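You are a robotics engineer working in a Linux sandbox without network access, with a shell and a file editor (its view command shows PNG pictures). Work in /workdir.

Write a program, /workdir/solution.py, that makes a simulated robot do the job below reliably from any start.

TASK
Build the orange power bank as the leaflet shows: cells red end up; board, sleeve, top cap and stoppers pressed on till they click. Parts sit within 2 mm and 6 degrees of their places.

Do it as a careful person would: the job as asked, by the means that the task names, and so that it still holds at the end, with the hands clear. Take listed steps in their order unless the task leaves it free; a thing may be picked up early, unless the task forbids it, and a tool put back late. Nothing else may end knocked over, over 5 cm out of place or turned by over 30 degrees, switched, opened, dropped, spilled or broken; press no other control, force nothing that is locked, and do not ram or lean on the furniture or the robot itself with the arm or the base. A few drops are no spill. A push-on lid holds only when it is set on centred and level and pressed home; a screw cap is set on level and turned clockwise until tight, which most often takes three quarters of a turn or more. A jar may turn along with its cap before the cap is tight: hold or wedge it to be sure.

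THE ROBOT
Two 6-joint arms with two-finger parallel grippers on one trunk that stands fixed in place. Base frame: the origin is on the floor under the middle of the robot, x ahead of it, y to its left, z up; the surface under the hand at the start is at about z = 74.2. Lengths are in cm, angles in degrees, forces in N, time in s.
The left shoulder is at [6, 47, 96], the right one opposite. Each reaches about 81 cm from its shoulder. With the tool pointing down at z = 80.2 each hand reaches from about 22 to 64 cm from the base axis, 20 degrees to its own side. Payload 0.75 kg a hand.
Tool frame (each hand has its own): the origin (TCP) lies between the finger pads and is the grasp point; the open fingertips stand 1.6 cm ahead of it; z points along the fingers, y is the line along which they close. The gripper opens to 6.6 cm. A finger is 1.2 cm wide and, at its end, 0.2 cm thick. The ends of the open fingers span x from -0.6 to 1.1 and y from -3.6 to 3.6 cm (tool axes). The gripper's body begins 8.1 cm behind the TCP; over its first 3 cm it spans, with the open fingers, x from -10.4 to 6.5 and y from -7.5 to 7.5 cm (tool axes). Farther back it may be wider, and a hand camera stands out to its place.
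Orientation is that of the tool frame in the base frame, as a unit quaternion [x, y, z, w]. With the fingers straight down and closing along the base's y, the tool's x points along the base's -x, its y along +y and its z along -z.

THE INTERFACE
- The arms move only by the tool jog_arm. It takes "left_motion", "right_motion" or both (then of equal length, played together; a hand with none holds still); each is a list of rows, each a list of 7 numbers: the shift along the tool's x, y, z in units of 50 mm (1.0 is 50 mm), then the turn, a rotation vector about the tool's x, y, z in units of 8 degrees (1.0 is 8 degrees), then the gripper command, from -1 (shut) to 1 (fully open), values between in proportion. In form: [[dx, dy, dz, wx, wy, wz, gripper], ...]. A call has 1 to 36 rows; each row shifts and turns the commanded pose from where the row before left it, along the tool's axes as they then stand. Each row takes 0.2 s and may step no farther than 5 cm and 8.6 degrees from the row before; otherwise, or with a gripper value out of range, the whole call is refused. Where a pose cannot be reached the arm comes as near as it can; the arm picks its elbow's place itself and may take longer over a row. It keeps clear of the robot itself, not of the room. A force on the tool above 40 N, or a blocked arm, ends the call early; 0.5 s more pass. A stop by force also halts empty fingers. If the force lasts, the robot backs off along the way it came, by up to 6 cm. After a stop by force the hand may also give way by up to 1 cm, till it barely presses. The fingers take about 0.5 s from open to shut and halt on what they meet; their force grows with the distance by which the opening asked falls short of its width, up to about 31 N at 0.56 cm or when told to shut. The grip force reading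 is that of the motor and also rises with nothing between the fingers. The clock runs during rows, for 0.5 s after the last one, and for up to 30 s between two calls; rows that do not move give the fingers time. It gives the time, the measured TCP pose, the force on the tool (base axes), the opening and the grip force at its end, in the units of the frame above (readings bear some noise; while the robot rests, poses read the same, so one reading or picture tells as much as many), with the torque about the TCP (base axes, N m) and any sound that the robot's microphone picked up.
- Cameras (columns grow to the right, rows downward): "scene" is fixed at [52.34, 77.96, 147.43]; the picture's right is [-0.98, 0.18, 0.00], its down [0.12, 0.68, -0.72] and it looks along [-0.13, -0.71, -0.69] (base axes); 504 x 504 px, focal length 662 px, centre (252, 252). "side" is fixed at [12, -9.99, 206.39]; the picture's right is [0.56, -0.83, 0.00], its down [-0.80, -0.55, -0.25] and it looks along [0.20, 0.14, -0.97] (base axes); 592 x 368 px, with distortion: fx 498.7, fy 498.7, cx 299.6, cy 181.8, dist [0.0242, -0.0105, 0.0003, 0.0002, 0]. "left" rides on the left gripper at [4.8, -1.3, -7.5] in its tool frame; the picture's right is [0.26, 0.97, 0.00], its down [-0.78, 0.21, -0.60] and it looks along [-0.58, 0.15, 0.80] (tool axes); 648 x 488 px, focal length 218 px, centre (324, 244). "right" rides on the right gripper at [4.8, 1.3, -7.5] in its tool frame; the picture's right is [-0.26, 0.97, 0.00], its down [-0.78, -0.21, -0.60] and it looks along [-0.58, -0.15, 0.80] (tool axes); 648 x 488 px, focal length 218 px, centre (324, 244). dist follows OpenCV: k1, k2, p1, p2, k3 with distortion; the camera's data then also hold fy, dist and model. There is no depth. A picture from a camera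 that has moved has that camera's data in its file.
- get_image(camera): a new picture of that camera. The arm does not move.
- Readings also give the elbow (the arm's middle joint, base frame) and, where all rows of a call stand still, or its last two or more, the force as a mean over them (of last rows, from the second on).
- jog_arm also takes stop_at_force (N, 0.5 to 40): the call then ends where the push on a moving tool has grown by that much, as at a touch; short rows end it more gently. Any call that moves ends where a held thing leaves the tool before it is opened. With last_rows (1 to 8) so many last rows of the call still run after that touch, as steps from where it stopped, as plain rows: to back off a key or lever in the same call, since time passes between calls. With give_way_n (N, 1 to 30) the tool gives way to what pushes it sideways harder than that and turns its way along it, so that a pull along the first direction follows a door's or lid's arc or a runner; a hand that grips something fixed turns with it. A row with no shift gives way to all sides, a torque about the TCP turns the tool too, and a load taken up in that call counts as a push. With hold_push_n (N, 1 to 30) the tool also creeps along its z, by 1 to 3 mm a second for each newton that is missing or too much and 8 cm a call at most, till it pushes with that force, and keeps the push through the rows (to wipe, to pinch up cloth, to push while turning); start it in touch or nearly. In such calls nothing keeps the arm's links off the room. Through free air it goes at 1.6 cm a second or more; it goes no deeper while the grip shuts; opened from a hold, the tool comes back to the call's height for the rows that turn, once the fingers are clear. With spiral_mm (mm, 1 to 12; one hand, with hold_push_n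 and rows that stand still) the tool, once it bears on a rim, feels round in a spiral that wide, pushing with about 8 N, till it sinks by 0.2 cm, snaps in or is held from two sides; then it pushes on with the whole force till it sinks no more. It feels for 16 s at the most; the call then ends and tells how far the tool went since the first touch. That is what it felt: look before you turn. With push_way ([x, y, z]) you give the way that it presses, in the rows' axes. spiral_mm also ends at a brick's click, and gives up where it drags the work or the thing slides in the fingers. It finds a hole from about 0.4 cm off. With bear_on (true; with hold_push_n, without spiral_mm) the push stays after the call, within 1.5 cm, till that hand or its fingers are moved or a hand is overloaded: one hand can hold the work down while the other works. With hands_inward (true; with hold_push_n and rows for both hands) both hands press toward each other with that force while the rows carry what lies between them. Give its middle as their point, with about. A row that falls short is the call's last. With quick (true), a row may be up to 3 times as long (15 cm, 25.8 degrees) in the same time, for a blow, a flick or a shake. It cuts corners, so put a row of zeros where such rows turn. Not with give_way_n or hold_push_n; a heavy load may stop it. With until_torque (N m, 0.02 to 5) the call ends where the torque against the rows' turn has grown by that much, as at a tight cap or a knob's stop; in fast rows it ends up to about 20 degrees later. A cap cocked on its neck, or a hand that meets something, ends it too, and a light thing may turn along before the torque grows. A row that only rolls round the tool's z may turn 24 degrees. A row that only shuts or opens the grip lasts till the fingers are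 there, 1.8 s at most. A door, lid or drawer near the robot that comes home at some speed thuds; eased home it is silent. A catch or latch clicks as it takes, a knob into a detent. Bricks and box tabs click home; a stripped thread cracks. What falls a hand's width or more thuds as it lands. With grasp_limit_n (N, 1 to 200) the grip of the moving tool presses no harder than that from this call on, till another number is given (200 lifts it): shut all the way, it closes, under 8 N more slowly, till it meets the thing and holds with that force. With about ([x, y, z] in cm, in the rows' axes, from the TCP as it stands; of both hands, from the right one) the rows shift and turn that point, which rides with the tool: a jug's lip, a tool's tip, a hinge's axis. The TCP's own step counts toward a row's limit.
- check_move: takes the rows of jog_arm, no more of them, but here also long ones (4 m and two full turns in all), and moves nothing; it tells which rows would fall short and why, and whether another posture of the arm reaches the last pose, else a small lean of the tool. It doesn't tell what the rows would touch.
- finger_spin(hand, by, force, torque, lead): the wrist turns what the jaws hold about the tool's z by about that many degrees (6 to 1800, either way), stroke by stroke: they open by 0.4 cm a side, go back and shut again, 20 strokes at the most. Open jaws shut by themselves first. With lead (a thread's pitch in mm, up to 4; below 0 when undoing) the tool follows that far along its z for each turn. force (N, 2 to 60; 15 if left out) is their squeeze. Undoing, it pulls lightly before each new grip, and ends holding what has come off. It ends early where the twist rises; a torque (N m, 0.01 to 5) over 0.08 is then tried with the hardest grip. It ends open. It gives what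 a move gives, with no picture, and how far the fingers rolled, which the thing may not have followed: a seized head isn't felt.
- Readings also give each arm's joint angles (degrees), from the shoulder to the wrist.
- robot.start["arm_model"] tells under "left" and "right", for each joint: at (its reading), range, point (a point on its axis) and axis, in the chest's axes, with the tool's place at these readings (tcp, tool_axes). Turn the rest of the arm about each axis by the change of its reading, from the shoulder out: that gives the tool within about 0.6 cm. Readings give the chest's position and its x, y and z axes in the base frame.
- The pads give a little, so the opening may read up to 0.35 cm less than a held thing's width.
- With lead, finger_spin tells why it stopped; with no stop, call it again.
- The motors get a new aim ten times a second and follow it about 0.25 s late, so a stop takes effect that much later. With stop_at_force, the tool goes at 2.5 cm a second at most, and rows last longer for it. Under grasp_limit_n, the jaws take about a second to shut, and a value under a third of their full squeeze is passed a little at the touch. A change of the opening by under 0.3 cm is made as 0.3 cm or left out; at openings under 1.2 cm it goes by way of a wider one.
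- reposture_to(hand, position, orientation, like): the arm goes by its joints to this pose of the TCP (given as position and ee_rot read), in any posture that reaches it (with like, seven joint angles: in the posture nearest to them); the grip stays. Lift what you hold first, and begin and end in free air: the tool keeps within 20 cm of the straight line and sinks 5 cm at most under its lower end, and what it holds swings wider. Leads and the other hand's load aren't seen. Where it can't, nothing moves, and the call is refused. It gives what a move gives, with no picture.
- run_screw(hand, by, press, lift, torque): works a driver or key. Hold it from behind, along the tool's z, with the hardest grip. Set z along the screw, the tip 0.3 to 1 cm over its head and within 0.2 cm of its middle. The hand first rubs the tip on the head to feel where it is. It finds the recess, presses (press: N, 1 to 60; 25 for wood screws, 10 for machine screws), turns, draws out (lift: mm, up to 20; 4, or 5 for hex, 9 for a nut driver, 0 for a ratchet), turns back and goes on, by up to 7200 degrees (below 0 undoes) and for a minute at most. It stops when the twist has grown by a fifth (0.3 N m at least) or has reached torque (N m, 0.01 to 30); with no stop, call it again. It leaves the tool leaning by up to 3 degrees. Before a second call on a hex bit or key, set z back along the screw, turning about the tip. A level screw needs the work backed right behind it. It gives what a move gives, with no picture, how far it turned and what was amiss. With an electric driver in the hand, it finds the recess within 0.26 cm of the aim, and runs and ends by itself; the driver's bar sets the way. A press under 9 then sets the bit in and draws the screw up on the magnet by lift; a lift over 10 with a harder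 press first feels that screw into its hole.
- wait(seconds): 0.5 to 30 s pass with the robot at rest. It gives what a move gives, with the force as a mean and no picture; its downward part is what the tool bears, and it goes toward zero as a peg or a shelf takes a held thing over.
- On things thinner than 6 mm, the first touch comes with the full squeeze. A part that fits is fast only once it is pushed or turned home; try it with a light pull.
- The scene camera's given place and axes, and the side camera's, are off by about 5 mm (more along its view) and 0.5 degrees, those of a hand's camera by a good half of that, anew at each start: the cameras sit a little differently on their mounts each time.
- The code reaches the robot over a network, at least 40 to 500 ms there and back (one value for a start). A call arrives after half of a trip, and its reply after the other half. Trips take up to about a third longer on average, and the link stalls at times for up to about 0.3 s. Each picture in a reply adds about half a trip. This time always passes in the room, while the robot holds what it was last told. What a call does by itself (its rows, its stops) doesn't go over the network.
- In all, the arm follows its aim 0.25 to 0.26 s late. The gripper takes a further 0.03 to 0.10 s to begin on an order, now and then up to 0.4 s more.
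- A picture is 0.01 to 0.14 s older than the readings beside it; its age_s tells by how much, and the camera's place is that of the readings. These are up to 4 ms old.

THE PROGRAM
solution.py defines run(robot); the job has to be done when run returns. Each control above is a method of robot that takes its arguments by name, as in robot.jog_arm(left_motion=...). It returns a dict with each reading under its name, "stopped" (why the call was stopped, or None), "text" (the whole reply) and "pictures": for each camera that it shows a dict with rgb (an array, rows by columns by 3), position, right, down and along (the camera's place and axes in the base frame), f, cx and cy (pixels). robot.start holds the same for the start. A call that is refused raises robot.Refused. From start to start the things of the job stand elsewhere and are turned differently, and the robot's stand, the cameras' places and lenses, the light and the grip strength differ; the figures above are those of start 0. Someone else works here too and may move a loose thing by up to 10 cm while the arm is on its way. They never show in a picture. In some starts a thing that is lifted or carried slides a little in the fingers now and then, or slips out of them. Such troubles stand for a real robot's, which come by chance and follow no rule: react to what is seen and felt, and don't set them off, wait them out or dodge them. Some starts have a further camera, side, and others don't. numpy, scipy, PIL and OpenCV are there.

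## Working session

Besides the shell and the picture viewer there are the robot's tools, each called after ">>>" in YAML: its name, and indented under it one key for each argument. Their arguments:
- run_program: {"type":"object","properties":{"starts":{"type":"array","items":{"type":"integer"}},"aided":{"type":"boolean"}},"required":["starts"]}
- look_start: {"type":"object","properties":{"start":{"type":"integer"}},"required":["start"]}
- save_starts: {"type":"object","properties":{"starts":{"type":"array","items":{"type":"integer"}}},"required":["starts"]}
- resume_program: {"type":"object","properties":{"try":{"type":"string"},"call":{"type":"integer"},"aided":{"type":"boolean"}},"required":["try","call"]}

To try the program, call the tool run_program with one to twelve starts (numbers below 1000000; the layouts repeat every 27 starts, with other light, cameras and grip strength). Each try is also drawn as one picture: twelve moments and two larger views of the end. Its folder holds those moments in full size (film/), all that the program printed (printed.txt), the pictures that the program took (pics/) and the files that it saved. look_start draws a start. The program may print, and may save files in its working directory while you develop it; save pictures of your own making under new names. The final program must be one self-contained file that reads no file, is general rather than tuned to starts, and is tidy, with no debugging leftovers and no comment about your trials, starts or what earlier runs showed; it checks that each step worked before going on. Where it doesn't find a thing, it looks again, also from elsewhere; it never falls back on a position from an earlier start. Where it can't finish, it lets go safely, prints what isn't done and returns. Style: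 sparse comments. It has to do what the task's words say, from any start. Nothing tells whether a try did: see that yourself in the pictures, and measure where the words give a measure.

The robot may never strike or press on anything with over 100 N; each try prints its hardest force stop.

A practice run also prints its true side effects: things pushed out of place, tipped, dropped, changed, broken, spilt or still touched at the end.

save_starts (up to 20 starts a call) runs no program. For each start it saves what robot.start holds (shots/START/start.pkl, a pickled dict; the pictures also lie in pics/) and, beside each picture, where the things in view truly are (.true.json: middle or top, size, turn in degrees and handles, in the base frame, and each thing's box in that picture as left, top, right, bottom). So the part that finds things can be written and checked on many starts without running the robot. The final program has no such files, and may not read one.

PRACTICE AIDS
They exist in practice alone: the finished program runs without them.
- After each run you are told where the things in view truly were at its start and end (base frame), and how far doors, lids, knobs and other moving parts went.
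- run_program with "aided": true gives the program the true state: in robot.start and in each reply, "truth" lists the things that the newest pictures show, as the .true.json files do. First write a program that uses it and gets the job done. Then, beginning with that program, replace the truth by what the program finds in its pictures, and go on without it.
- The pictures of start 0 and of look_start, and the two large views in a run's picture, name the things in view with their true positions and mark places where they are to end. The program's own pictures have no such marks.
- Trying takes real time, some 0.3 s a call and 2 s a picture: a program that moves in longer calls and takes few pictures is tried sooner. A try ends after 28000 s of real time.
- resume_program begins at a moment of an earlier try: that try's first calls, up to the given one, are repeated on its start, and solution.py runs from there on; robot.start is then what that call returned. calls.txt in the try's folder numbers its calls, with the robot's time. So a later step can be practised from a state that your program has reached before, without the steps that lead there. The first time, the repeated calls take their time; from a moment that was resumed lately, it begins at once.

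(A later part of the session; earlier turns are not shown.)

```bash
cd /workdir && wc -l src/*.py && cat src/j_task.py
```

```text
   127 src/a_geom.py
   104 src/b_kin.py
   152 src/c_arm.py
   251 src/d_shapes.py
   223 src/e_vision.py
   162 src/f_calib.py
   249 src/g_plan.py
   199 src/h_hand.py
   377 src/i_table.py
   402 src/j_task.py
  2246 total
from i_table import *  #DEV


# ---------------------------------------------------------------- the job

# What each part is lined up with.
GUIDES = {CELL: (CARRIER, CELL), FRAME: (CARRIER, CELL), BOARD: (FRAME,), SLEEVE: (FRAME, BOARD),
          CAP: (SLEEVE,), STOPPER: (CAP, SLEEVE)}
# How the fingertips push on each part: their opening, the height of the face, and their yaws.
PUSHES = {CELL: (0, 6.5, range(0, 360, 45)), FRAME: (2.2, 0.8, (0, 180)), BOARD: (2.2, 0.16, (0, 180)),
          SLEEVE: (5.9, 8.7, (35, 145, 215, 325)), CAP: (3.0, 1.0, (0, 180)), STOPPER: (0, 1.2, (90, 270))}
# Turns about x and y, in degrees, from which a part that lies the wrong way may be let fall the last bit.
TIPS = {CELL: [(0, 180), (0, 120), (0, 140)], STOPPER: [(0, 70), (0, 110), (20, 0)],
        **dict.fromkeys((FRAME, BOARD, CAP), [(0, 180), (0, 25), (0, 50), (0, 62), (0, 72), (25, 0), (50, 0)])}


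def releases(part):
    """The attitudes in which a part may be put down."""
    rolls = np.arange(0, 360, 45 if part.shape is CELL else 180) * DEG
    tips = [turn(0, x * DEG) @ turn(1, y * DEG) for x, y in TIPS.get(part.shape, []) if part.pose[2, 2] < 0.7]
    return [lie @ turn(2, roll) for lie in KIT[part.shape].lies + tips for roll in (rolls if abs(lie[2, 2]) < 0.99 else [0])]


def seats_of(step):
    """The seat, turned in all the ways in which the part looks the same."""
    return step.seat @ turn(2, np.arange(0, 360, 15 if step.shape is CELL else 180) * DEG)


class Builder:
    def __init__(self, robot):
        self.table = Table()
        self.left, self.right = (Hand(robot, side, self.table) for side in ("left", "right"))
        self.hand = self.right
        self.first_views = []
        self.right_ready = self.sunk = False

    def use(self, hand):
        if hand is not self.hand:
            self.hand.park()
            self.hand = hand
        return hand

    def prepare(self):
        """Calibrates the left arm and finds the parts."""
        table, hand = self.table, self.use(self.left)
        for lift in (0, 4, 8):
            views = hand.survey(lift * DEG)
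            self.first_views += views
            try:
                calibrate(hand, self.first_views)
            except Failed:
                continue
            table.parts = []
            table.find_room(views)
            for shape in (SLEEVE, CELL, CARRIER, CAP):
                table.find(shape, views)
            if len(table.parts) >= 5:
                recalibrate(hand, self.first_views, table.parts)
                table.levelled = True
                table.update(views)
                return self.check_stoppers()
        raise Failed("the parts were not found")

    def check_stoppers(self):
        """Has a close look at each stopper that is in doubt, and seeks another where one proves false."""
        for _ in range(6):
            for part in [part for part in self.table.loose(STOPPER) if not part.checked][:1]:
                self.table.inspect(part, self.use(self.left).look_round(pos(part.middle), 4.0, 4))
                self.table.find(STOPPER, self.table.views)

    def fetch(self, shape):
        """The loose parts of this shape. Where there are none, it looks for them again."""
        for lift in (6, 9, 12, None):
            if shape is STOPPER:
                self.check_stoppers()
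            if self.table.loose(shape):
                return self.table.loose(shape)
            if lift:
                self.table.update(self.use(self.left).survey(lift * DEG))
        raise Failed(f"no {shape.name} is to be found")

    def plan_install(self, step, part, pose):
        return plan_move(self.left, Part(part.shape, pose), self.table.stack @ seats_of(step), self.table.solids(part),
                         True, {CELL: (0, 0.6, 1.25), STOPPER: (0, 0.15)}.get(step.shape, (0,)))

    def spots_for(self, hand, part):
        """Poses in which the hand may let the part go for the left one, their costs, and which leave it upright."""
        places, costs = self.table.free_spots(part, [self.left.shoulder] + [hand.shoulder] * (hand is self.right))
        if not len(places):
            raise Failed("there is no room on the mat")
        index, yaw = grid(range(len(places)), range(0, 360, 15)).T
        shape, solids, found = part.shape, self.table.solids(part), []
        for lie in releases(part):
            goals = lying(shape, lie, places[index].T, yaw * DEG)
            fall = inv(goals[0]) @ resting(shape, goals[0])
            cost = costs[index] + prospects(self.left, shape, goals @ fall, solids) + 8 * norm(untwist(fall)[3:])
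            cost += crowding(clearance(goals @ fall, [(shape.surface, 0.6)], solids))
            for pose in part.dead_ends:
                cost[norm(gap(pose, goals @ fall) / np.repeat([6, 25 * DEG], 3)) < 1] = np.inf
            found.append((goals, cost, (goals @ fall)[:, 2, 2] > 0.7))
        return [np.concatenate(column) for column in zip(*found)]

    def best_move(self, part):
        """The best way to bring a part into easy reach, or to stand it up: the hand, and its plan."""
        best = self.left, Plan(np.inf, None, None)
        for hand, extra in ((self.left, 0), (self.right, 4)):
            if best[1].cost > extra + 4:
                goals, costs, _ = self.spots_for(hand, part)
                plan = plan_move(hand, part, goals, self.table.solids(part), False, goal_costs=costs + extra)
                if plan.cost < best[1].cost:
                    best = hand, plan._replace(goal=resting(part.shape, goals[plan.goal]))
        return best

    def plan_restage(self, step, part):
        """The best move after which the part stands, or lies so that it can be stood up or built in."""
        for _ in range(8):
            hand, plan = self.best_move(part)
            if plan.grasp is None or plan.goal[2, 2] > 0.7 or hand is self.right:
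                break
            goals, costs, upright = self.spots_for(hand, part)
            useful = upright | (plan.goal[2, 2] < -0.7) & (goals[:, 2, 2] > -0.5)
            onward = plan_move(hand, Part(part.shape, plan.goal), goals[useful], self.table.solids(part), False,
                               goal_costs=costs[useful])
            if min(onward.cost, self.plan_install(step, part, plan.goal).cost) < np.inf:
                break
            part.dead_ends.append(plan.goal)
        return hand, plan

    def restage(self, part, hand, plan):
        note("== restage", part.shape.name, hand.side, "%.1f" % plan.cost, pos(part.pose), "->", pos(plan.goal), plan.goal[2, :3], "lean %.0f skew %.0f" % (np.arccos(-(part.pose @ plan.grasp.pose)[2, 2]) / DEG, plan.grasp.skew / DEG))  #DBG
        self.use(hand)
        if hand is self.right and not self.right_ready:
            calibrate(hand, hand.survey(6 * DEG), self.first_views)
            note("   right", hand.cal_info[:2], hand.errors / ERROR_SPREAD)  #DBG
            self.right_ready = True
        else:
            part.dead_ends.append(part.pose)
            hand.pick(part, plan.grasp)
            self.put_away(hand)

    def guides(self, step):
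        return [part for part in self.table.built() if part.shape in GUIDES[step.shape]]

    def see_stack(self, parts, view):
        """Follows the stack where it has slid to, by some of its parts. Tells whether it was seen."""
        shape, pose, others = merged(parts), self.table.stack, self.table.solids(*parts)
        spread = [0.5, 0.5, 0.015, 0.001, 0.001, 0.1]
        result = fit(shape, pose, [view], spread, others, 0.45)
        if result.support < 0.55:
            shifts = grid(span(0.9, 0.1), span(0.9, 0.1), [0])
            result = max(result, locate(shape, variants(shape, pose, span(9, 3)), shifts, 0.1, [view], spread, others),
                         key=merit)
        show(view, shape, result, others, "stack", pose)  #DBG
        if result.support < 0.42 or result.count < 25:
            return False
        self.table.move_stack(result.pose)
        return True

    def lookout(self, step, over):
        """A pose near the one over the seat from which the stack is seen past the held part."""
        hand, shape = self.left, merged(self.guides(step))
        offsets = grid((0, -2, -4, -6), span(8, 4), (0, 2.0, 5.0)) @ turn(2, yaw_of(over))[:3, :3].T
        poses = shift(*offsets.T) @ over
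        room = clearance(poses, hand.clouds(), self.table.solids(hand.held), MAT_Z)
        costs = strain(hand, poses) / 20 + norm(offsets) / 14 + np.interp(room, [0.2, 1.0], [20, 0])
        others = self.table.solids(hand.held, *self.guides(step))
        for k in np.flatnonzero(costs < costs.min() + 2):
            held = [solid.moved(poses[k] @ hand.hold) for solid in hand.held.shape.solids]
            view = hand.view.moved_to(poses[k])
            points, along = edges_in_sight(shape, self.table.stack, view, others + held)[:2]
            ends = view.project(apply(self.table.stack, np.array([points, points + along])))
            costs[k] -= np.log(np.minimum(norm(ends[1] - ends[0]) / 5, 1).sum() + 10)
        return poses[costs.argmin()]

    def enter(self, step, seat):
        """Lines the held part up over its seat and starts it in. Tells whether it sank."""
        hand = self.left
        hand.travel(self.lookout(step, raised(self.table.stack @ seat, step.above + 1.3) @ inv(hand.hold)))
        if not hand.see_held():
            raise Failed(f"the {step.shape.name} is not seen in the fingers")
        if not self.see_stack(self.guides(step), hand.view):
            raise Failed("the stack is not where it was")
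        goal, point = self.table.stack @ seat, pos(hand.hold)
        offsets = grid(span(0.5, 0.5), span(0.5, 0.5), [step.above + 1.5])
        poses = shift(*offsets.T) @ goal @ inv(hand.hold)
        room = clearance(poses, hand.clouds(), self.table.solids(hand.held), enough=0.85)
        hand.travel(poses[(room - norm(offsets[:, :2]) / 10).argmax()], margin=0.6)
        for _ in range(3):
            miss = hand.close_in(raised(goal, step.entry + 0.2) @ inv(hand.hold), point, -UP, 0.09)
            if norm(miss[:2]) < 0.12:
                break
        note("  above", miss)  #DBG
        depth = min(step.entry + 0.1, 0.5)
        miss = hand.nudge(point, pos(raised(goal, step.entry - depth)), learn=0)
        note("  enter", miss, hand.force)  #DBG
        return miss[2] < 0.38

    def lower(self, step, seat):
        """Takes the part down to its seat, or as far as the fingers have room."""
        hand = self.left
        depths = np.arange(0.15, pos(hand.pose @ hand.hold)[2] - pos(self.table.stack @ seat)[2] + 0.15, 0.15)
        if step.shape is CELL and len(depths):
            room = clearance(raised(hand.pose, -depths), hand_clouds(hand.opening + 0.5), self.table.solids(hand.held))
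            depths = depths[np.minimum.accumulate(room) > 0.08]
        if len(depths):
            hand.sink(depths[-1])
        note("  lower", pos(inv(self.table.stack @ seat) @ hand.pose @ hand.hold), hand.force)  #DBG

    def offset(self, step, part):
        """The seat that is turned most like the part, and the part's shift and turn from it."""
        seats = seats_of(step)
        gaps = gap(self.table.stack @ seats, part.pose)
        k = norm(gaps[:, 3:]).argmin()
        return seats[k], gaps[k]

    def is_home(self, step):
        return self.left.snapped if step.clicks else self.sunk

    def is_started(self, step, part):
        """Whether the part is in its seat, if not yet home."""
        off = self.offset(step, part)[1]
        if self.is_home(step):
            return norm(off[:3]) < 1.2
        return (norm(off[:2]) < 0.6 and -0.5 < off[2] < max(step.entry - 0.25, 0.36)
                and norm(off[3:5]) < 10 * DEG and abs(off[5]) < 10 * DEG)

    def install(self, step, part, plan):
        hand, seat = self.use(self.left), seats_of(step)[plan.goal]
        note("==", step.name, "%.1f" % plan.cost, pos(part.pose), "lean %.0f" % (np.arccos(-plan.grasp.pose[2, 2]) / DEG), plan.grasp.width, plan.grasp.cost)  #DBG
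        self.sunk, level = False, MAT_Z + seat[2, 3]
        hand.pick(part, plan.grasp)
        for _ in range(5):
            if self.enter(step, seat):
                self.lower(step, seat)
                hand.see_held()
                note("  seen", self.offset(step, part)[1] / np.r_[1, 1, 1, DEG, DEG, DEG])  #DBG
                if self.is_started(step, part):
                    break
            hand.line(raised(hand.pose, level + step.entry + 1 - pos(hand.pose @ hand.hold)[2]))
        else:
            raise Failed(f"the {step.shape.name} does not go in")
        if step.clicks:
            hand.press(pos(hand.hold), level - 0.3, 28)
        self.sunk = pos(part.pose)[2] < level + 0.2
        hand.release(0.6 if step.shape is CELL else 1.2)
        self.see_placed(step, part)

    def see_placed(self, step, part):
        """Checks that the part is in its seat, once the fingers are off it."""
        view, others = self.left.look(), self.table.solids(part)
        socketed = step.shape in (CELL, STOPPER)
        if socketed:
            self.see_stack(self.guides(step), view)
        seat, off = self.offset(step, part)
        pose = self.table.stack @ seat
        home = self.is_home(step)
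        heights = [0] if home else np.arange(0, max(off[2], 0) + 0.1, 0.1)
        tilt = 0.002 if home and step.shape is not CELL else 0.04
        result = locate(step.shape, [pose], grid(span(0.6, 0.1), span(0.6, 0.1), heights), 0.1, [view],
                        [0.3, 0.3, 0.02, tilt, tilt, 0.1], others)
        show(view, part.shape, result, others, "placed", pose)  #DBG
        seen = result.support > 0.45
        part.pose = result.pose if seen else pose
        if socketed and norm(gap(pose, part.pose)[:2]) < 0.45:
            part.pose = raised(pose, max(pos(part.pose)[2] - pos(pose)[2], 0))
        if not seen and not (home and step.clicks):
            self.sunk = False
            raise Failed(f"the {step.shape.name} is not seen in its seat")

    def push(self, step, part, force):
        """Pushes the part home with the fingertips, and feels how high it stands."""
        hand, (opening, face, yaws) = self.use(self.left), PUSHES[step.shape]
        poses = placed(*apply(part.pose, face * UP)[0], yaw_of(part.pose) + np.array(yaws) * DEG) @ DOWN @ shift(*-TIP)
        goal = poses[(strain(hand, poses) + norm(gap(hand.pose, poses)[:, 3:]) / 5).argmin()]
        level, hand.target = MAT_Z + step.seat[2, 3] + face, part
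        hand.set_grip(opening)
        hand.travel(raised(goal, 2.2), margin=0.5)
        hand.close_in(raised(goal, 0.6), TIP, -UP)
        hand.sink(hand.place_of(TIP)[2] - level + 0.1)
        hand.press(TIP, level - 0.3, force)
        note("  pushed %.2f" % (hand.place_of(TIP)[2] - level), hand.force, hand.snapped)  #DBG
        self.sunk = abs(hand.place_of(TIP)[2] - level) < 0.3
        hand.line(raised(hand.pose, 2))
        hand.grip = WIDE
        hand.line(raised(hand.pose, 1.5))
        self.see_placed(step, part)

    def finish(self, step, part):
        """Gets a part that is in its seat home."""
        for force in (28, 35) if step.clicks else (16, 28):
            if not self.is_home(step):
                self.push(step, part, force)
        if not self.is_home(step):
            return False
        part.seat = self.offset(step, part)[0]
        self.table.move_stack(self.table.stack if step.shape in (CELL, STOPPER) else part.pose @ inv(part.seat))
        self.left.snapped = self.sunk = False
        return True

    def remoteness(self, pose):
        """How far a place is from where the left hand works best."""
        return abs(norm((pos(pose) - self.left.shoulder)[:2]) - EASY_REACH)

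    def set_carrier(self):
        """The carrier stays where it is unless the left hand cannot work there with ease."""
        carrier = self.fetch(CARRIER)[0]
        if self.remoteness(carrier.pose) > 12 and carrier.moves < 4:
            hand, plan = self.plan_restage(STEPS[0], carrier)
            if plan.grasp is not None and self.remoteness(plan.goal) < self.remoteness(carrier.pose) - 3:
                self.restage(carrier, hand, plan)
                return False
        carrier.seat = np.eye(4)
        self.table.move_stack(carrier.pose)
        return True

    def advance(self, step):
        """Takes the step one move further. Tells whether it is done."""
        if step.shape is CARRIER:
            return self.set_carrier()
        parts = self.fetch(step.shape)
        if any(self.is_started(step, part) and self.finish(step, part) for part in parts):
            return True
        plans = [(self.plan_install(step, part, part.pose), part) for part in parts]
        for direct, part in sorted(plans, key=lambda entry: entry[0].cost):
            if direct.cost > 8:
                hand, plan = self.plan_restage(step, part)
                if plan.grasp is not None and (direct.grasp is None or
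                                               plan.cost + self.plan_install(step, part, plan.goal).cost < direct.cost):
                    self.restage(part, hand, plan)
                    return False
            if direct.grasp is not None:
                self.install(step, part, direct)
                return False
        raise Failed(f"the {step.shape.name} cannot be reached")

    def recover(self):
        """Looks at what has become of the part in hand, and puts it down if it is still held."""
        hand, table = self.hand, self.table
        if hand.held and not hand.see_held() and not hand.pinching():
            hand.held.pose, hand.held = resting(hand.held.shape, hand.held.pose), None
        doubted = hand.target if hand.target in table.parts and hand.target.seat is None and not hand.held else None
        place = pos(doubted.middle) if doubted else hand.place_of(TIP)
        hand.line(raised(hand.pose, 2.5))
        if not hand.held:
            hand.set_grip(WIDE)
        views = hand.look_round(np.r_[place[:2], MAT_Z + 1], 13, 4)
        if doubted and not hand.snapped:
            table.forget(doubted)
        table.update(views, hand.held)
        if hand.held:
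            self.put_away(hand)

    def put_away(self, hand):
        """Puts the held part down where it can best be taken up again, given how it sits in the fingers."""
        part = hand.held
        for _ in range(3):
            goals, costs, _ = self.spots_for(hand, part)
            if hand.grasp.skew:
                costs[norm(goals[:, 2, :3] - part.pose[2, :3]) > 0.5] = np.inf
            k = best_goal(hand, goals @ inv(hand.hold), hand.opening, costs, self.table.solids(part))[1]
            note("  put", k is not None and (pos(goals[k]), goals[k][2, :3]))  #DBG
            if k is not None and hand.put_down(goals[k]):
                return
        raise Failed(f"the {part.shape.name} cannot be put down")

    def do(self, step):
        trouble, troubled = "it did not go home", False
        for _ in range(14):
            try:
                if troubled:
                    self.recover()
                troubled = False
                if self.advance(step):
                    return
            except Failed as failure:
                trouble, troubled = failure, True
                note("!! ", step.name, failure); failing(self)  #DBG
        raise Failed(trouble)

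    def clear_away(self):
        for action in ([self.put_away] if self.hand.held else []) + [Hand.park]:
            try:
                action(self.hand)
            except Failed as failure:
                print(f"While clearing the hand: {failure}.")


def run(robot):
    builder, done = Builder(robot), 0
    try:
        builder.prepare()
        checkpoint(builder, 0)  #DBG
        for step in STEPS:
            builder.do(step)
            done += 1
            checkpoint(builder, done)  #DBG
        print("The power bank is built.")
    except Failed as failure:
        print(f"Stopped: {failure}. Not done: {', '.join(step.name for step in STEPS[done:])}.")
    builder.clear_away()
def checkpoint(builder, done): pass  #DBG
def failing(builder): pass  #DBG
```

```bash
cd /workdir && cat src/i_table.py
```

```text
from h_hand import *  #DEV


# ---------------------------------------------------------------- finding things

CORNER, SCALE, SIZE = np.array([14.0, -22.0]), 0.15, (400, 560)
MAT_SIZE = np.array([35.0, 50.0])
EASY_REACH = 41


def ramp(value, low, high):
    return np.clip((value - low) / (high - low), 0, 1)


def tint(view, grey, colour):
    """How much each pixel has of a colour, the mat's grey being known."""
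    r, g, b = np.moveaxis(cv2.GaussianBlur(view.rgb.astype(np.float32), (0, 0), 0.7) / grey, -1, 0)
    light = (r + g + b) / 3
    r, g, b = (channel / (light + 0.1) for channel in (r, g, b))
    return {"green": lambda: ramp(g - np.maximum(r, b), 0.04, 0.14),
            "orange": lambda: ramp(r - b, 0.4, 0.65) * ramp(g - b, 0.1, 0.2),
            "blue": lambda: ramp(b - g, 0.08, 0.2) * ramp(g - r, 0.55, 0.35),
            "pink": lambda: ramp(r - g, 0.1, 0.2) * ramp(g - b, 0.22, 0.14),
            "dark": lambda: ramp(light, 0.85, 0.5) * ramp(np.abs(r - b), 0.35, 0.2)}[colour]()


def corneredness(view, solids):
    free = cv2.erode(view.without(solids), np.ones((3, 3)))[..., None]
    x, y = (slope * free for slope in view.slope(0.7))
    size = norm(x) + norm(y) + 0.06
    xx, xy, yy = (cv2.GaussianBlur(np.sum(a * b, -1) / size ** 2, (0, 0), 3.5) for a, b in ((x, x), (x, y), (y, y)))
    return np.sqrt(np.maximum(xx + yy - np.hypot(xx - yy, 2 * xy), 0))


def chart(views, images, z, solids=()):
    """The mean of the images on a level plane, leaving out what the solids hide."""
    total = weights = 0
    xs, ys = (CORNER[k] + SCALE * np.arange(SIZE[k], dtype=np.float32) for k in (0, 1))
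    for view, image in zip(views, images):
        flat, seen, _ = view.laid_on(shift(*CORNER, z), SCALE, SIZE, image, view.without(solids))
        x, y, height = pos(view.pose) - z * UP
        weight = seen * height ** 2 / (height ** 2 + (xs - x) ** 2 + (ys[:, None] - y) ** 2) ** 2 * 400
        weight = weight.reshape(weight.shape + (1,) * (flat.ndim - 2))
        total, weights = total + weight * flat, weights + weight
    return (total / (weights + 0.02)).astype(np.float32)


def peaks(score, count, apart):
    """Places and pixels of the chart's highest peaks."""
    size = int(apart / SCALE) * 2 + 1
    rows, columns = np.nonzero((score == cv2.dilate(score, np.ones((size, size)))) & (score > 0))
    order = np.argsort(-score[rows, columns])[:count]
    return [(CORNER + SCALE * np.array([j, i]), (i, j)) for i, j in zip(rows[order], columns[order])]


def edge_field(image, faint):
    """The way in which the edges run, as the cosine and sine of twice their angle; short where they are faint."""
    x, y = (cv2.Sobel(image, -1, k, 1 - k).reshape(image.shape) for k in (1, 0))
    return np.sum([x * x - y * y, 2 * x * y], -1) / (np.sum(x * x + y * y, -1) + faint ** 2)


def footprints(layer, length, width, count):
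    """Where a rectangle stands out in a chart, of a tint by its area, of colours by its outline: score, place, yaw."""
    side = span(np.hypot(length, width) / 2 + 1.5, SCALE)
    points = np.stack(np.broadcast_arrays(side, side[:, None], 0), -1)
    yaws = np.arange(0, 180, 6) * DEG if abs(length - width) > 0.1 else np.zeros(1)
    block = prism(length, width, -9, 9, 0.3 if len(yaws) > 1 else length / 2)
    distances = np.float32([block.moved(turn(2, yaw)).distance(points) for yaw in yaws])
    if layer.ndim == 2:
        areas = [(np.float32(d < 0), np.clip(0.75 - np.abs(d - 0.75), 0, 0.4)) for d in distances]
        scores = [cv2.filter2D(layer, -1, inside / inside.sum() - 0.7 * around / around.sum()) for inside, around in areas]
    else:
        lines = edge_field(layer, 80)
        rims = [edge_field(np.tanh(d / 0.15)[..., None], 2) for d in distances]
        scores = [sum(cv2.filter2D(line, -1, kernel) for line, kernel in zip(lines, rim)) / np.hypot(*rim).sum()
                  for rim in rims]
    best, which = np.max(scores, 0), np.argmax(scores, 0)
    return [(best[at], place, yaws[which[at]]) for place, at in peaks(best, count, min(length, width) * 0.8)]


def nearest_views(views, place, count=5):
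    seen = [view for view in views if view.shows(view.project(place[None]))[0]]
    return sorted(seen, key=lambda view: norm(pos(view.pose) - place))[:count]


def find_leaflet(views, mat):
    """The leaflet leans back beyond the mat; its print is sharp on the plane where it stands."""
    greys = [view.rgb.mean(2, dtype=np.float32) for view in views]
    prints = [np.tanh((cv2.GaussianBlur(g, (0, 0), 1.5) - cv2.GaussianBlur(g, (0, 0), 5)) / 10) for g in greys]

    def sharpness(foot):
        plane = foot @ shift(y=-18) @ turn(1, np.pi / 2) @ turn(2, np.pi / 2)
        flats = np.array([flat * seen for flat, seen, _ in
                          (view.laid_on(plane, 0.4, (90, 45), image) for view, image in zip(views, prints))])
        return np.sum(flats.sum(0) ** 2 - (flats ** 2).sum(0))

    beyond, yaw = grid(np.arange(1, 15, 0.7), span(9, 3) * DEG).T
    feet = placed(mat[0] + MAT_SIZE[0] / 2 + beyond, mat[1], MAT_Z, yaw) @ turn(1, LEAFLET_LEAN)
    return prism(4, MAT_SIZE[1] + 4, 0, 28, at=(2, 0)).moved(max(feet, key=sharpness))


LEAFLET_LEAN = 20 * DEG
UPRIGHT, ON_FACE, ON_END, ON_HEAD = np.eye(4), turn(0, np.pi / 2), turn(1, np.pi / 2), turn(0, np.pi)
# How many there are of a shape, how they mostly lie, and at what share of their height they show best.
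Kind = collections.namedtuple("Kind", "count lies plainest")
KIT = {SLEEVE: Kind(1, [ON_FACE, UPRIGHT, ON_END], 1.0), CELL: Kind(6, [UPRIGHT, ON_FACE], 0.55),
       CARRIER: Kind(1, [UPRIGHT], 1.0), CAP: Kind(1, [UPRIGHT], 1.0), FRAME: Kind(1, [UPRIGHT], 0.7),
       BOARD: Kind(1, [UPRIGHT], 0.3), STOPPER: Kind(2, [UPRIGHT, ON_END, ON_HEAD], 0.6)}
ROBOT = ([prism(30, 140, 60, 88), prism(37, 140, 60, 81)]
         + [prism(19, 19, 70, 104, 9.5, at=(6, y)) for y in (47, -47)])


def attitudes(shape, tilted):
    """Turns that cover the ways in which a part can lie: flat on a face, or tilted."""
    found = []
    for pitch in range(0, 181, 15):
        count = 1 if shape is CELL else max(2 * round(6 * np.sin(pitch * DEG)), 1)
        for roll in np.arange(count) * 180 / count:
            if tilted != (pitch % 90 == roll % 90 == 0):
                yaws = np.arange(0, 360 if pitch % 180 else 1 if shape is CELL else 180, 12)
                found += list(turn(2, yaws * DEG) @ turn(1, pitch * DEG) @ turn(2, roll * DEG))
    return found


def relief(solids):
    """A chart of how high the solids stand above the mat."""
    heights = np.zeros(SIZE[::-1], np.float32)
    for solid in sorted(solids, key=lambda solid: solid.corners[:, 2].max()):
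        rim = cv2.convexHull(np.int32(np.round((solid.corners[:, :2] - CORNER) / SCALE)))
        cv2.fillConvexPoly(heights, rim, solid.corners[:, 2].max() - MAT_Z)
    return heights


def stopper_poses(place, floor=MAT_Z):
    return [lying(STOPPER, T, place, 0, floor) for T in attitudes(STOPPER, False)]


def sureness(result):
    """A match's support, marked down where little of the part is seen."""
    return (result.support * result.count + 6) / (result.count + 25)


def distinct(shape, results, solids):
    """The fair matches, the best first, that lie neither in each other nor in the solids."""
    kept = []
    for result in sorted(results, key=lambda result: (0.45 - result.support) * result.count):
        part = Part(shape, result.pose)
        if result.support > 0.45 and all(solid.distance(pos(part.middle)) > 0 for solid in solids):
            kept.append(result)
            solids = solids + [prism(*shape.size[:2], 0, shape.size[2]).moved(part.pose)]
    return kept


def top_end_up(pose, views):
    """The lying sleeve's pose with the right end as its top: the lettering is nearer to that end."""
    spots = grid(span(2.4, 0.1), [2.6 * np.sign(pose[2, 1])], 4.35 + span(2.2, 0.1))
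    side = 0
    for view in views:
        pixels = view.project(apply(pose, spots))
        if view.shows(pixels).mean() > 0.9:
            colour = lookup(view.rgb, pixels).astype(float)
            pale = colour[:, 2] / (colour[:, 0] + 1)
            side += ramp(pale - np.median(pale), 0.08, 0.25) * view.shows(pixels) @ (spots[:, 2] - 4.35)
    return pose if side >= 0 else pose @ shift(z=8.7) @ turn(1, np.pi)


class Table:
    """What is known of the parts and of the things round them."""

    def __init__(self):
        self.parts, self.lost, self.foams, self.room = [], [], [], list(ROBOT)
        self.grey = self.stack = self.views = None
        self.mat = CORNER + SCALE * np.array(SIZE) / 2
        self.levelled = False
        self.ruled_out = []

    def solids(self, *but):
        """All that is in the way, but these parts. The things of the other job lie low, right of the mat."""
        edge = min([self.mat[1] - MAT_SIZE[1] / 2 - 2.5] + [pos(part.middle)[1] - 6.5 for part in self.parts])
        other_job = prism(MAT_SIZE[0], 40, MAT_Z, MAT_Z + 2.2, at=(self.mat[0], edge - 20))
        return solids_of(self.parts, *but) + self.foams + self.room + [other_job]

    def of(self, shape):
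        return [part for part in self.parts if part.shape is shape]

    def loose(self, shape):
        return [part for part in self.of(shape) if part.seat is None]

    def built(self):
        return [part for part in self.parts if part.seat is not None]

    def move_stack(self, pose):
        self.stack = placed(*pos(pose)[:2], MAT_Z, yaw_of(pose))
        for part in self.built():
            part.pose = self.stack @ part.seat

    def find_room(self, views):
        """Finds the mat and its leaflet, and leaves room for the next leaflet and for a wall on the left."""
        colours = chart(views, [view.rgb.astype(np.float32) for view in views], MAT_Z)
        middle = colours[150:380, 110:240].reshape(-1, 3)
        self.grey = np.median(middle[np.ptp(middle, axis=1) < 0.2 * middle.mean(1)], 0)
        r, g, b = np.moveaxis(colours / self.grey, -1, 0)
        matlike = (np.abs(r - b) < 0.04) & (np.abs(r - g) < 0.04) & (np.abs(g - 1) < 0.3)
        self.mat = peaks(cv2.blur(matlike.astype(np.float32), tuple((MAT_SIZE / SCALE).astype(int))), 1, 5)[0][0]
        far, right = self.mat + MAT_SIZE * [0.5, -0.5]
        other_leaflet = prism(4, 45, 0, 28, at=(2, -25.5)).moved(shift(far + 1, right, MAT_Z) @ turn(1, LEAFLET_LEAN))
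        wall = prism(200, 40, MAT_Z, MAT_Z + 90, at=(self.mat[0], right + MAT_SIZE[1] + 43))
        self.room = ROBOT + [find_leaflet(views, self.mat), other_leaflet, wall]

    def find_foams(self, views):
        images = [tint(view, self.grey, "pink") for view in views]
        self.foams = []
        for height, least in ((1.85, 40), (0.8, 2)):
            pink = chart(views, images, MAT_Z + height, solids_of(self.parts) + self.foams) > 0.5
            pink = cv2.morphologyEx(pink.astype(np.uint8), cv2.MORPH_OPEN, np.ones((5, 5)))
            for contour in cv2.findContours(pink, cv2.RETR_EXTERNAL, cv2.CHAIN_APPROX_SIMPLE)[0]:
                middle, size, yaw = cv2.minAreaRect(contour)
                place, size = CORNER + SCALE * np.array(middle), SCALE * (np.array(size) + 1)
                if size.prod() > least and (np.abs(place - self.mat) < MAT_SIZE / 2).all():
                    self.foams.append(prism(*size + 0.4, 0, height).moved(placed(*place, MAT_Z, yaw * DEG)))

    def free_spots(self, part, shoulders):
        """Places on the mat to put a part, within easy reach of these shoulders, and what speaks against each."""
        places = self.mat + grid(span(15, 1.5), span(22.5, 1.5))
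        points = np.c_[places, np.full(len(places), MAT_Z + 0.5)]
        room = np.min([solid.distance(points) for solid in self.solids(part)]
                      + [*(MAT_SIZE / 2 + 1.5 - np.abs(places - self.mat)).T], 0)
        radius = norm(part.shape.size if part.shape is SLEEVE or part.pose[2, 2] < 0.7 else part.shape.size[:2]) / 2
        costs = np.where(room > 0.65 * radius + 1, 4 / np.maximum(room - 0.85 * radius, 0.5), np.inf)
        costs += norm(places - pos(part.pose)[:2]) / 30
        for shoulder in shoulders:
            costs += np.maximum(np.abs(norm(places - shoulder[:2]) - EASY_REACH) - 7, 0) / (1 if part.shape is CARRIER else 3)
        if self.built():
            costs += np.maximum(15 - norm(places - pos(self.stack)[:2]), 0) / 2
        chosen = []
        for k in np.argsort(costs):
            if len(chosen) < 6 and np.isfinite(costs[k]) and all(norm(places[k] - places[j]) > 4 for j in chosen):
                chosen.append(k)
        return places[chosen], costs[chosen]

    def in_bounds(self, place):
        near_mat = (np.abs(place - self.mat) < MAT_SIZE / 2 + [9, 11]).all()
        return near_mat and min(solid.distance(np.r_[place, MAT_Z + 0.5]) for solid in self.room) > 1

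    def stopper_hints(self, views, count):
        solids = solids_of(self.parts) + self.foams
        layer = chart(views, [corneredness(view, solids) for view in views], MAT_Z + 0.7, solids)
        places = [place for place, _ in peaks(cv2.GaussianBlur(layer, (0, 0), 2), 120, 1.5)
                  if self.in_bounds(place) and all(norm(place - other) > 1.5 for other in self.ruled_out)]
        places.sort(key=lambda place: place[1] < self.mat[1] - MAT_SIZE[1] / 2 - 1)
        return [stopper_poses(place) for place in places[:count]]

    def hints(self, shape, views, count, lies, floor=MAT_Z):
        """Places where a part of this shape may be, the likeliest first, each with poses to try there."""
        if shape is STOPPER:
            return self.stopper_hints(views, count)
        images = [tint(view, self.grey, shape.colour) if shape.colour else np.float32(view.rgb) for view in views]
        found = []
        for lie in lies:
            size = np.abs(lie[:3, :3]) @ shape.size
            layer = chart(views, images, floor + KIT[shape].plainest * size[2], solids_of(self.parts))
            for score, place, yaw in footprints(layer, *size[:2], count + 8):
                pose = lying(shape, lie, place, yaw, floor)
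                if shape is CELL:
                    poses = [pose, pose @ shift(z=6.5) @ turn(1, np.pi)]
                else:
                    poses = variants(shape, pose, (-4, 0, 4), (0, -9, 9, -18, 18) if shape is BOARD else (0,))
                if score > 0.15 and self.in_bounds(place):
                    found.append((score, poses))
        return [poses for _, poses in sorted(found, key=lambda entry: -entry[0])[:count]]

    def fallen(self, part, views):
        """Where a lost part may have come to rest: in a seat, flat on the mat or on other things, or leaning."""
        shape, step = part.shape, 0.15 if part.shape is STOPPER else 0.3
        for coming in STEPS[len(self.built()):]:
            if coming.shape is shape and self.built():
                yield variants(shape, self.stack @ coming.seat, span(15, 5), (0, -6, 6))
        spots = pos(part.middle)[:2] + grid(span(27 * step, step), span(27 * step, step))
        ground, near = relief(solids_of(self.parts) + self.foams), nearest_views(views, pos(part.middle), 4)
        for tilted in (False, True):
            found = []
            for T in attitudes(shape, tilted):
                body = apply(T, shape.body)
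                z = (lookup(ground, (spots[:, None] + body[:, :2] - CORNER) / SCALE) - body[:, 2]).max(1)
                rise = z + body[:, 2].min()
                places = np.c_[spots, MAT_Z + z][(not tilted) | (rise > 0.03) & (rise < 0.6 + 9 * (shape is CELL))]
                if len(places) and near:
                    pose = shift(*places.mean(0)) @ T @ shift(*-shape.middle)
                    scores = scored(shape, pose, places - places.mean(0), step, near)
                    found.append((scores.max(), shift(*places[scores.argmax()] - places.mean(0)) @ pose))
            for _, pose in sorted(found, key=lambda entry: -entry[0])[:6]:
                yield variants(shape, pose, (-4, 0, 4), (0, -6, 6))

    def examine(self, shape, poses, views, within=0.75):
        """The best match for a part near one of the poses."""
        heights = (-0.1, 0.15, 0.45, 0.8) if self.levelled else span(1.2, 0.3)
        near = nearest_views(views, apply(poses[0], shape.middle)[0])
        shifts = grid(span(within, 0.15), span(within, 0.15), (-0.2, 0) if shape is STOPPER else heights)
        tilt = 0.1 if shape in (BOARD, STOPPER) else 0.04
        result = locate(shape, poses, shifts, 0.15, near, [0.3, 0.3, 0.15, tilt, tilt, 0.1], self.solids(),
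                        tries=6 if shape is STOPPER else 3)
        note("     hint", shape.name, apply(result.pose, shape.middle)[0], result.pose[2, :3], "%.2f %d" % result[1:3])  #DBG
        if shape is SLEEVE and abs(result.pose[2, 1]) > 0.7:
            result = result._replace(pose=top_end_up(result.pose, near))
        sunk = self.levelled and shape is not STOPPER and foot(Part(shape, result.pose)) < MAT_Z - 0.35
        astray = pos(result.pose)[1] < self.mat[1] - MAT_SIZE[1] / 2 - 2 and sureness(result) < 0.65
        false = shape is STOPPER and any(norm(pos(result.pose)[:2] - place) < 1 for place in self.ruled_out)
        return result._replace(support=0) if result.count < 40 or sunk or astray or false else result

    def find(self, shape, views):
        """Adds the missing parts of this shape, as far as the pictures show them."""
        kind, results = KIT[shape], []
        wanted, lost = kind.count - len(self.of(shape)), [part for part in self.lost if part.shape is shape]
        if not wanted:
            return
        lies = kind.lies + [ON_HEAD] * (len(kind.lies) == 1 and len(lost))
        for poses in itertools.chain(([part.pose] for part in lost), self.hints(shape, views, wanted + 6, lies),
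                                     *(self.fallen(part, views) for part in lost)):
            result = self.examine(shape, poses, views)
            results = distinct(shape, results + [result], solids_of(self.parts))
            if sum(sureness(result) > (0.7 if lost else 0.58) for result in results) >= wanted:
                break
        for result in results[:wanted]:
            part = lost.pop() if lost else Part(shape, None)
            part.pose, part.checked = result.pose, False
            self.parts.append(part)
        self.lost = [part for part in self.lost if part not in self.parts]

    def forget(self, part):
        self.parts.remove(part)
        self.lost.append(part)
        part.lost_at = part.pose

    def is_gone(self, shape, pose, views, *parts):
        near = nearest_views(views, apply(pose, shape.middle)[0])
        result = fit(shape, pose, near, [0.3, 0.3, 0.05, 0.01, 0.01, 0.05], self.solids(*parts), 0.3)
        note("     there?", shape.name, pos(pose), "%.2f %d" % result[1:3])  #DBG
        return result.count > 40 and result.support < 0.42

    def find_stack(self, views):
        built = self.built()
        top = max((part for part in built if part.shape in (CARRIER, FRAME, SLEEVE, CAP)), key=lambda p: p.seat[2, 3])
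        self.parts = [part for part in self.parts if part not in built]
        results = [self.examine(merged(built), [pose @ turn(2, a) @ inv(top.seat) for pose in poses for a in (0, np.pi)], views)
                   for poses in self.hints(top.shape, views, 4, [UPRIGHT], MAT_Z + top.seat[2, 3])]
        self.parts += built
        best = max(results, key=merit, default=None)
        if best and best.support > 0.45:
            self.move_stack(best.pose)

    def update(self, views, held=None):
        """Forgets the parts that are no longer where they were, and looks for all that is missing."""
        built, self.views = self.built(), views
        for part in [part for part in self.parts if part is not held and part not in built]:
            if self.is_gone(part.shape, part.pose, views, part):
                self.forget(part)
        if built and self.is_gone(merged(built), self.stack, views, *built):
            self.find_stack(views)
        for shape in KIT:
            if shape is STOPPER and len(views) == len(SURVEY):
                self.find_foams(views)
            self.find(shape, views)

    def inspect(self, stopper, views):
        """Judges a stopper anew by close pictures: so small a thing is easily mistaken from afar."""
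        place, floor = pos(stopper.middle)[:2], foot(stopper) if foot(stopper) > MAT_Z + 1 else MAT_Z
        self.parts.remove(stopper)
        result = self.examine(STOPPER, [stopper.pose] + stopper_poses(place, floor), views, 1.5)
        for view in views: show(view, STOPPER, result, self.solids(), "inspect%d" % id(view), stopper.pose)  #DBG
        if result.support > 0.55:
            stopper.pose, stopper.checked = result.pose, True
            self.parts.append(stopper)
            return
        self.ruled_out.append(place)
        if stopper.lost_at is not None:
            stopper.pose = stopper.lost_at
            self.lost.append(stopper)
```

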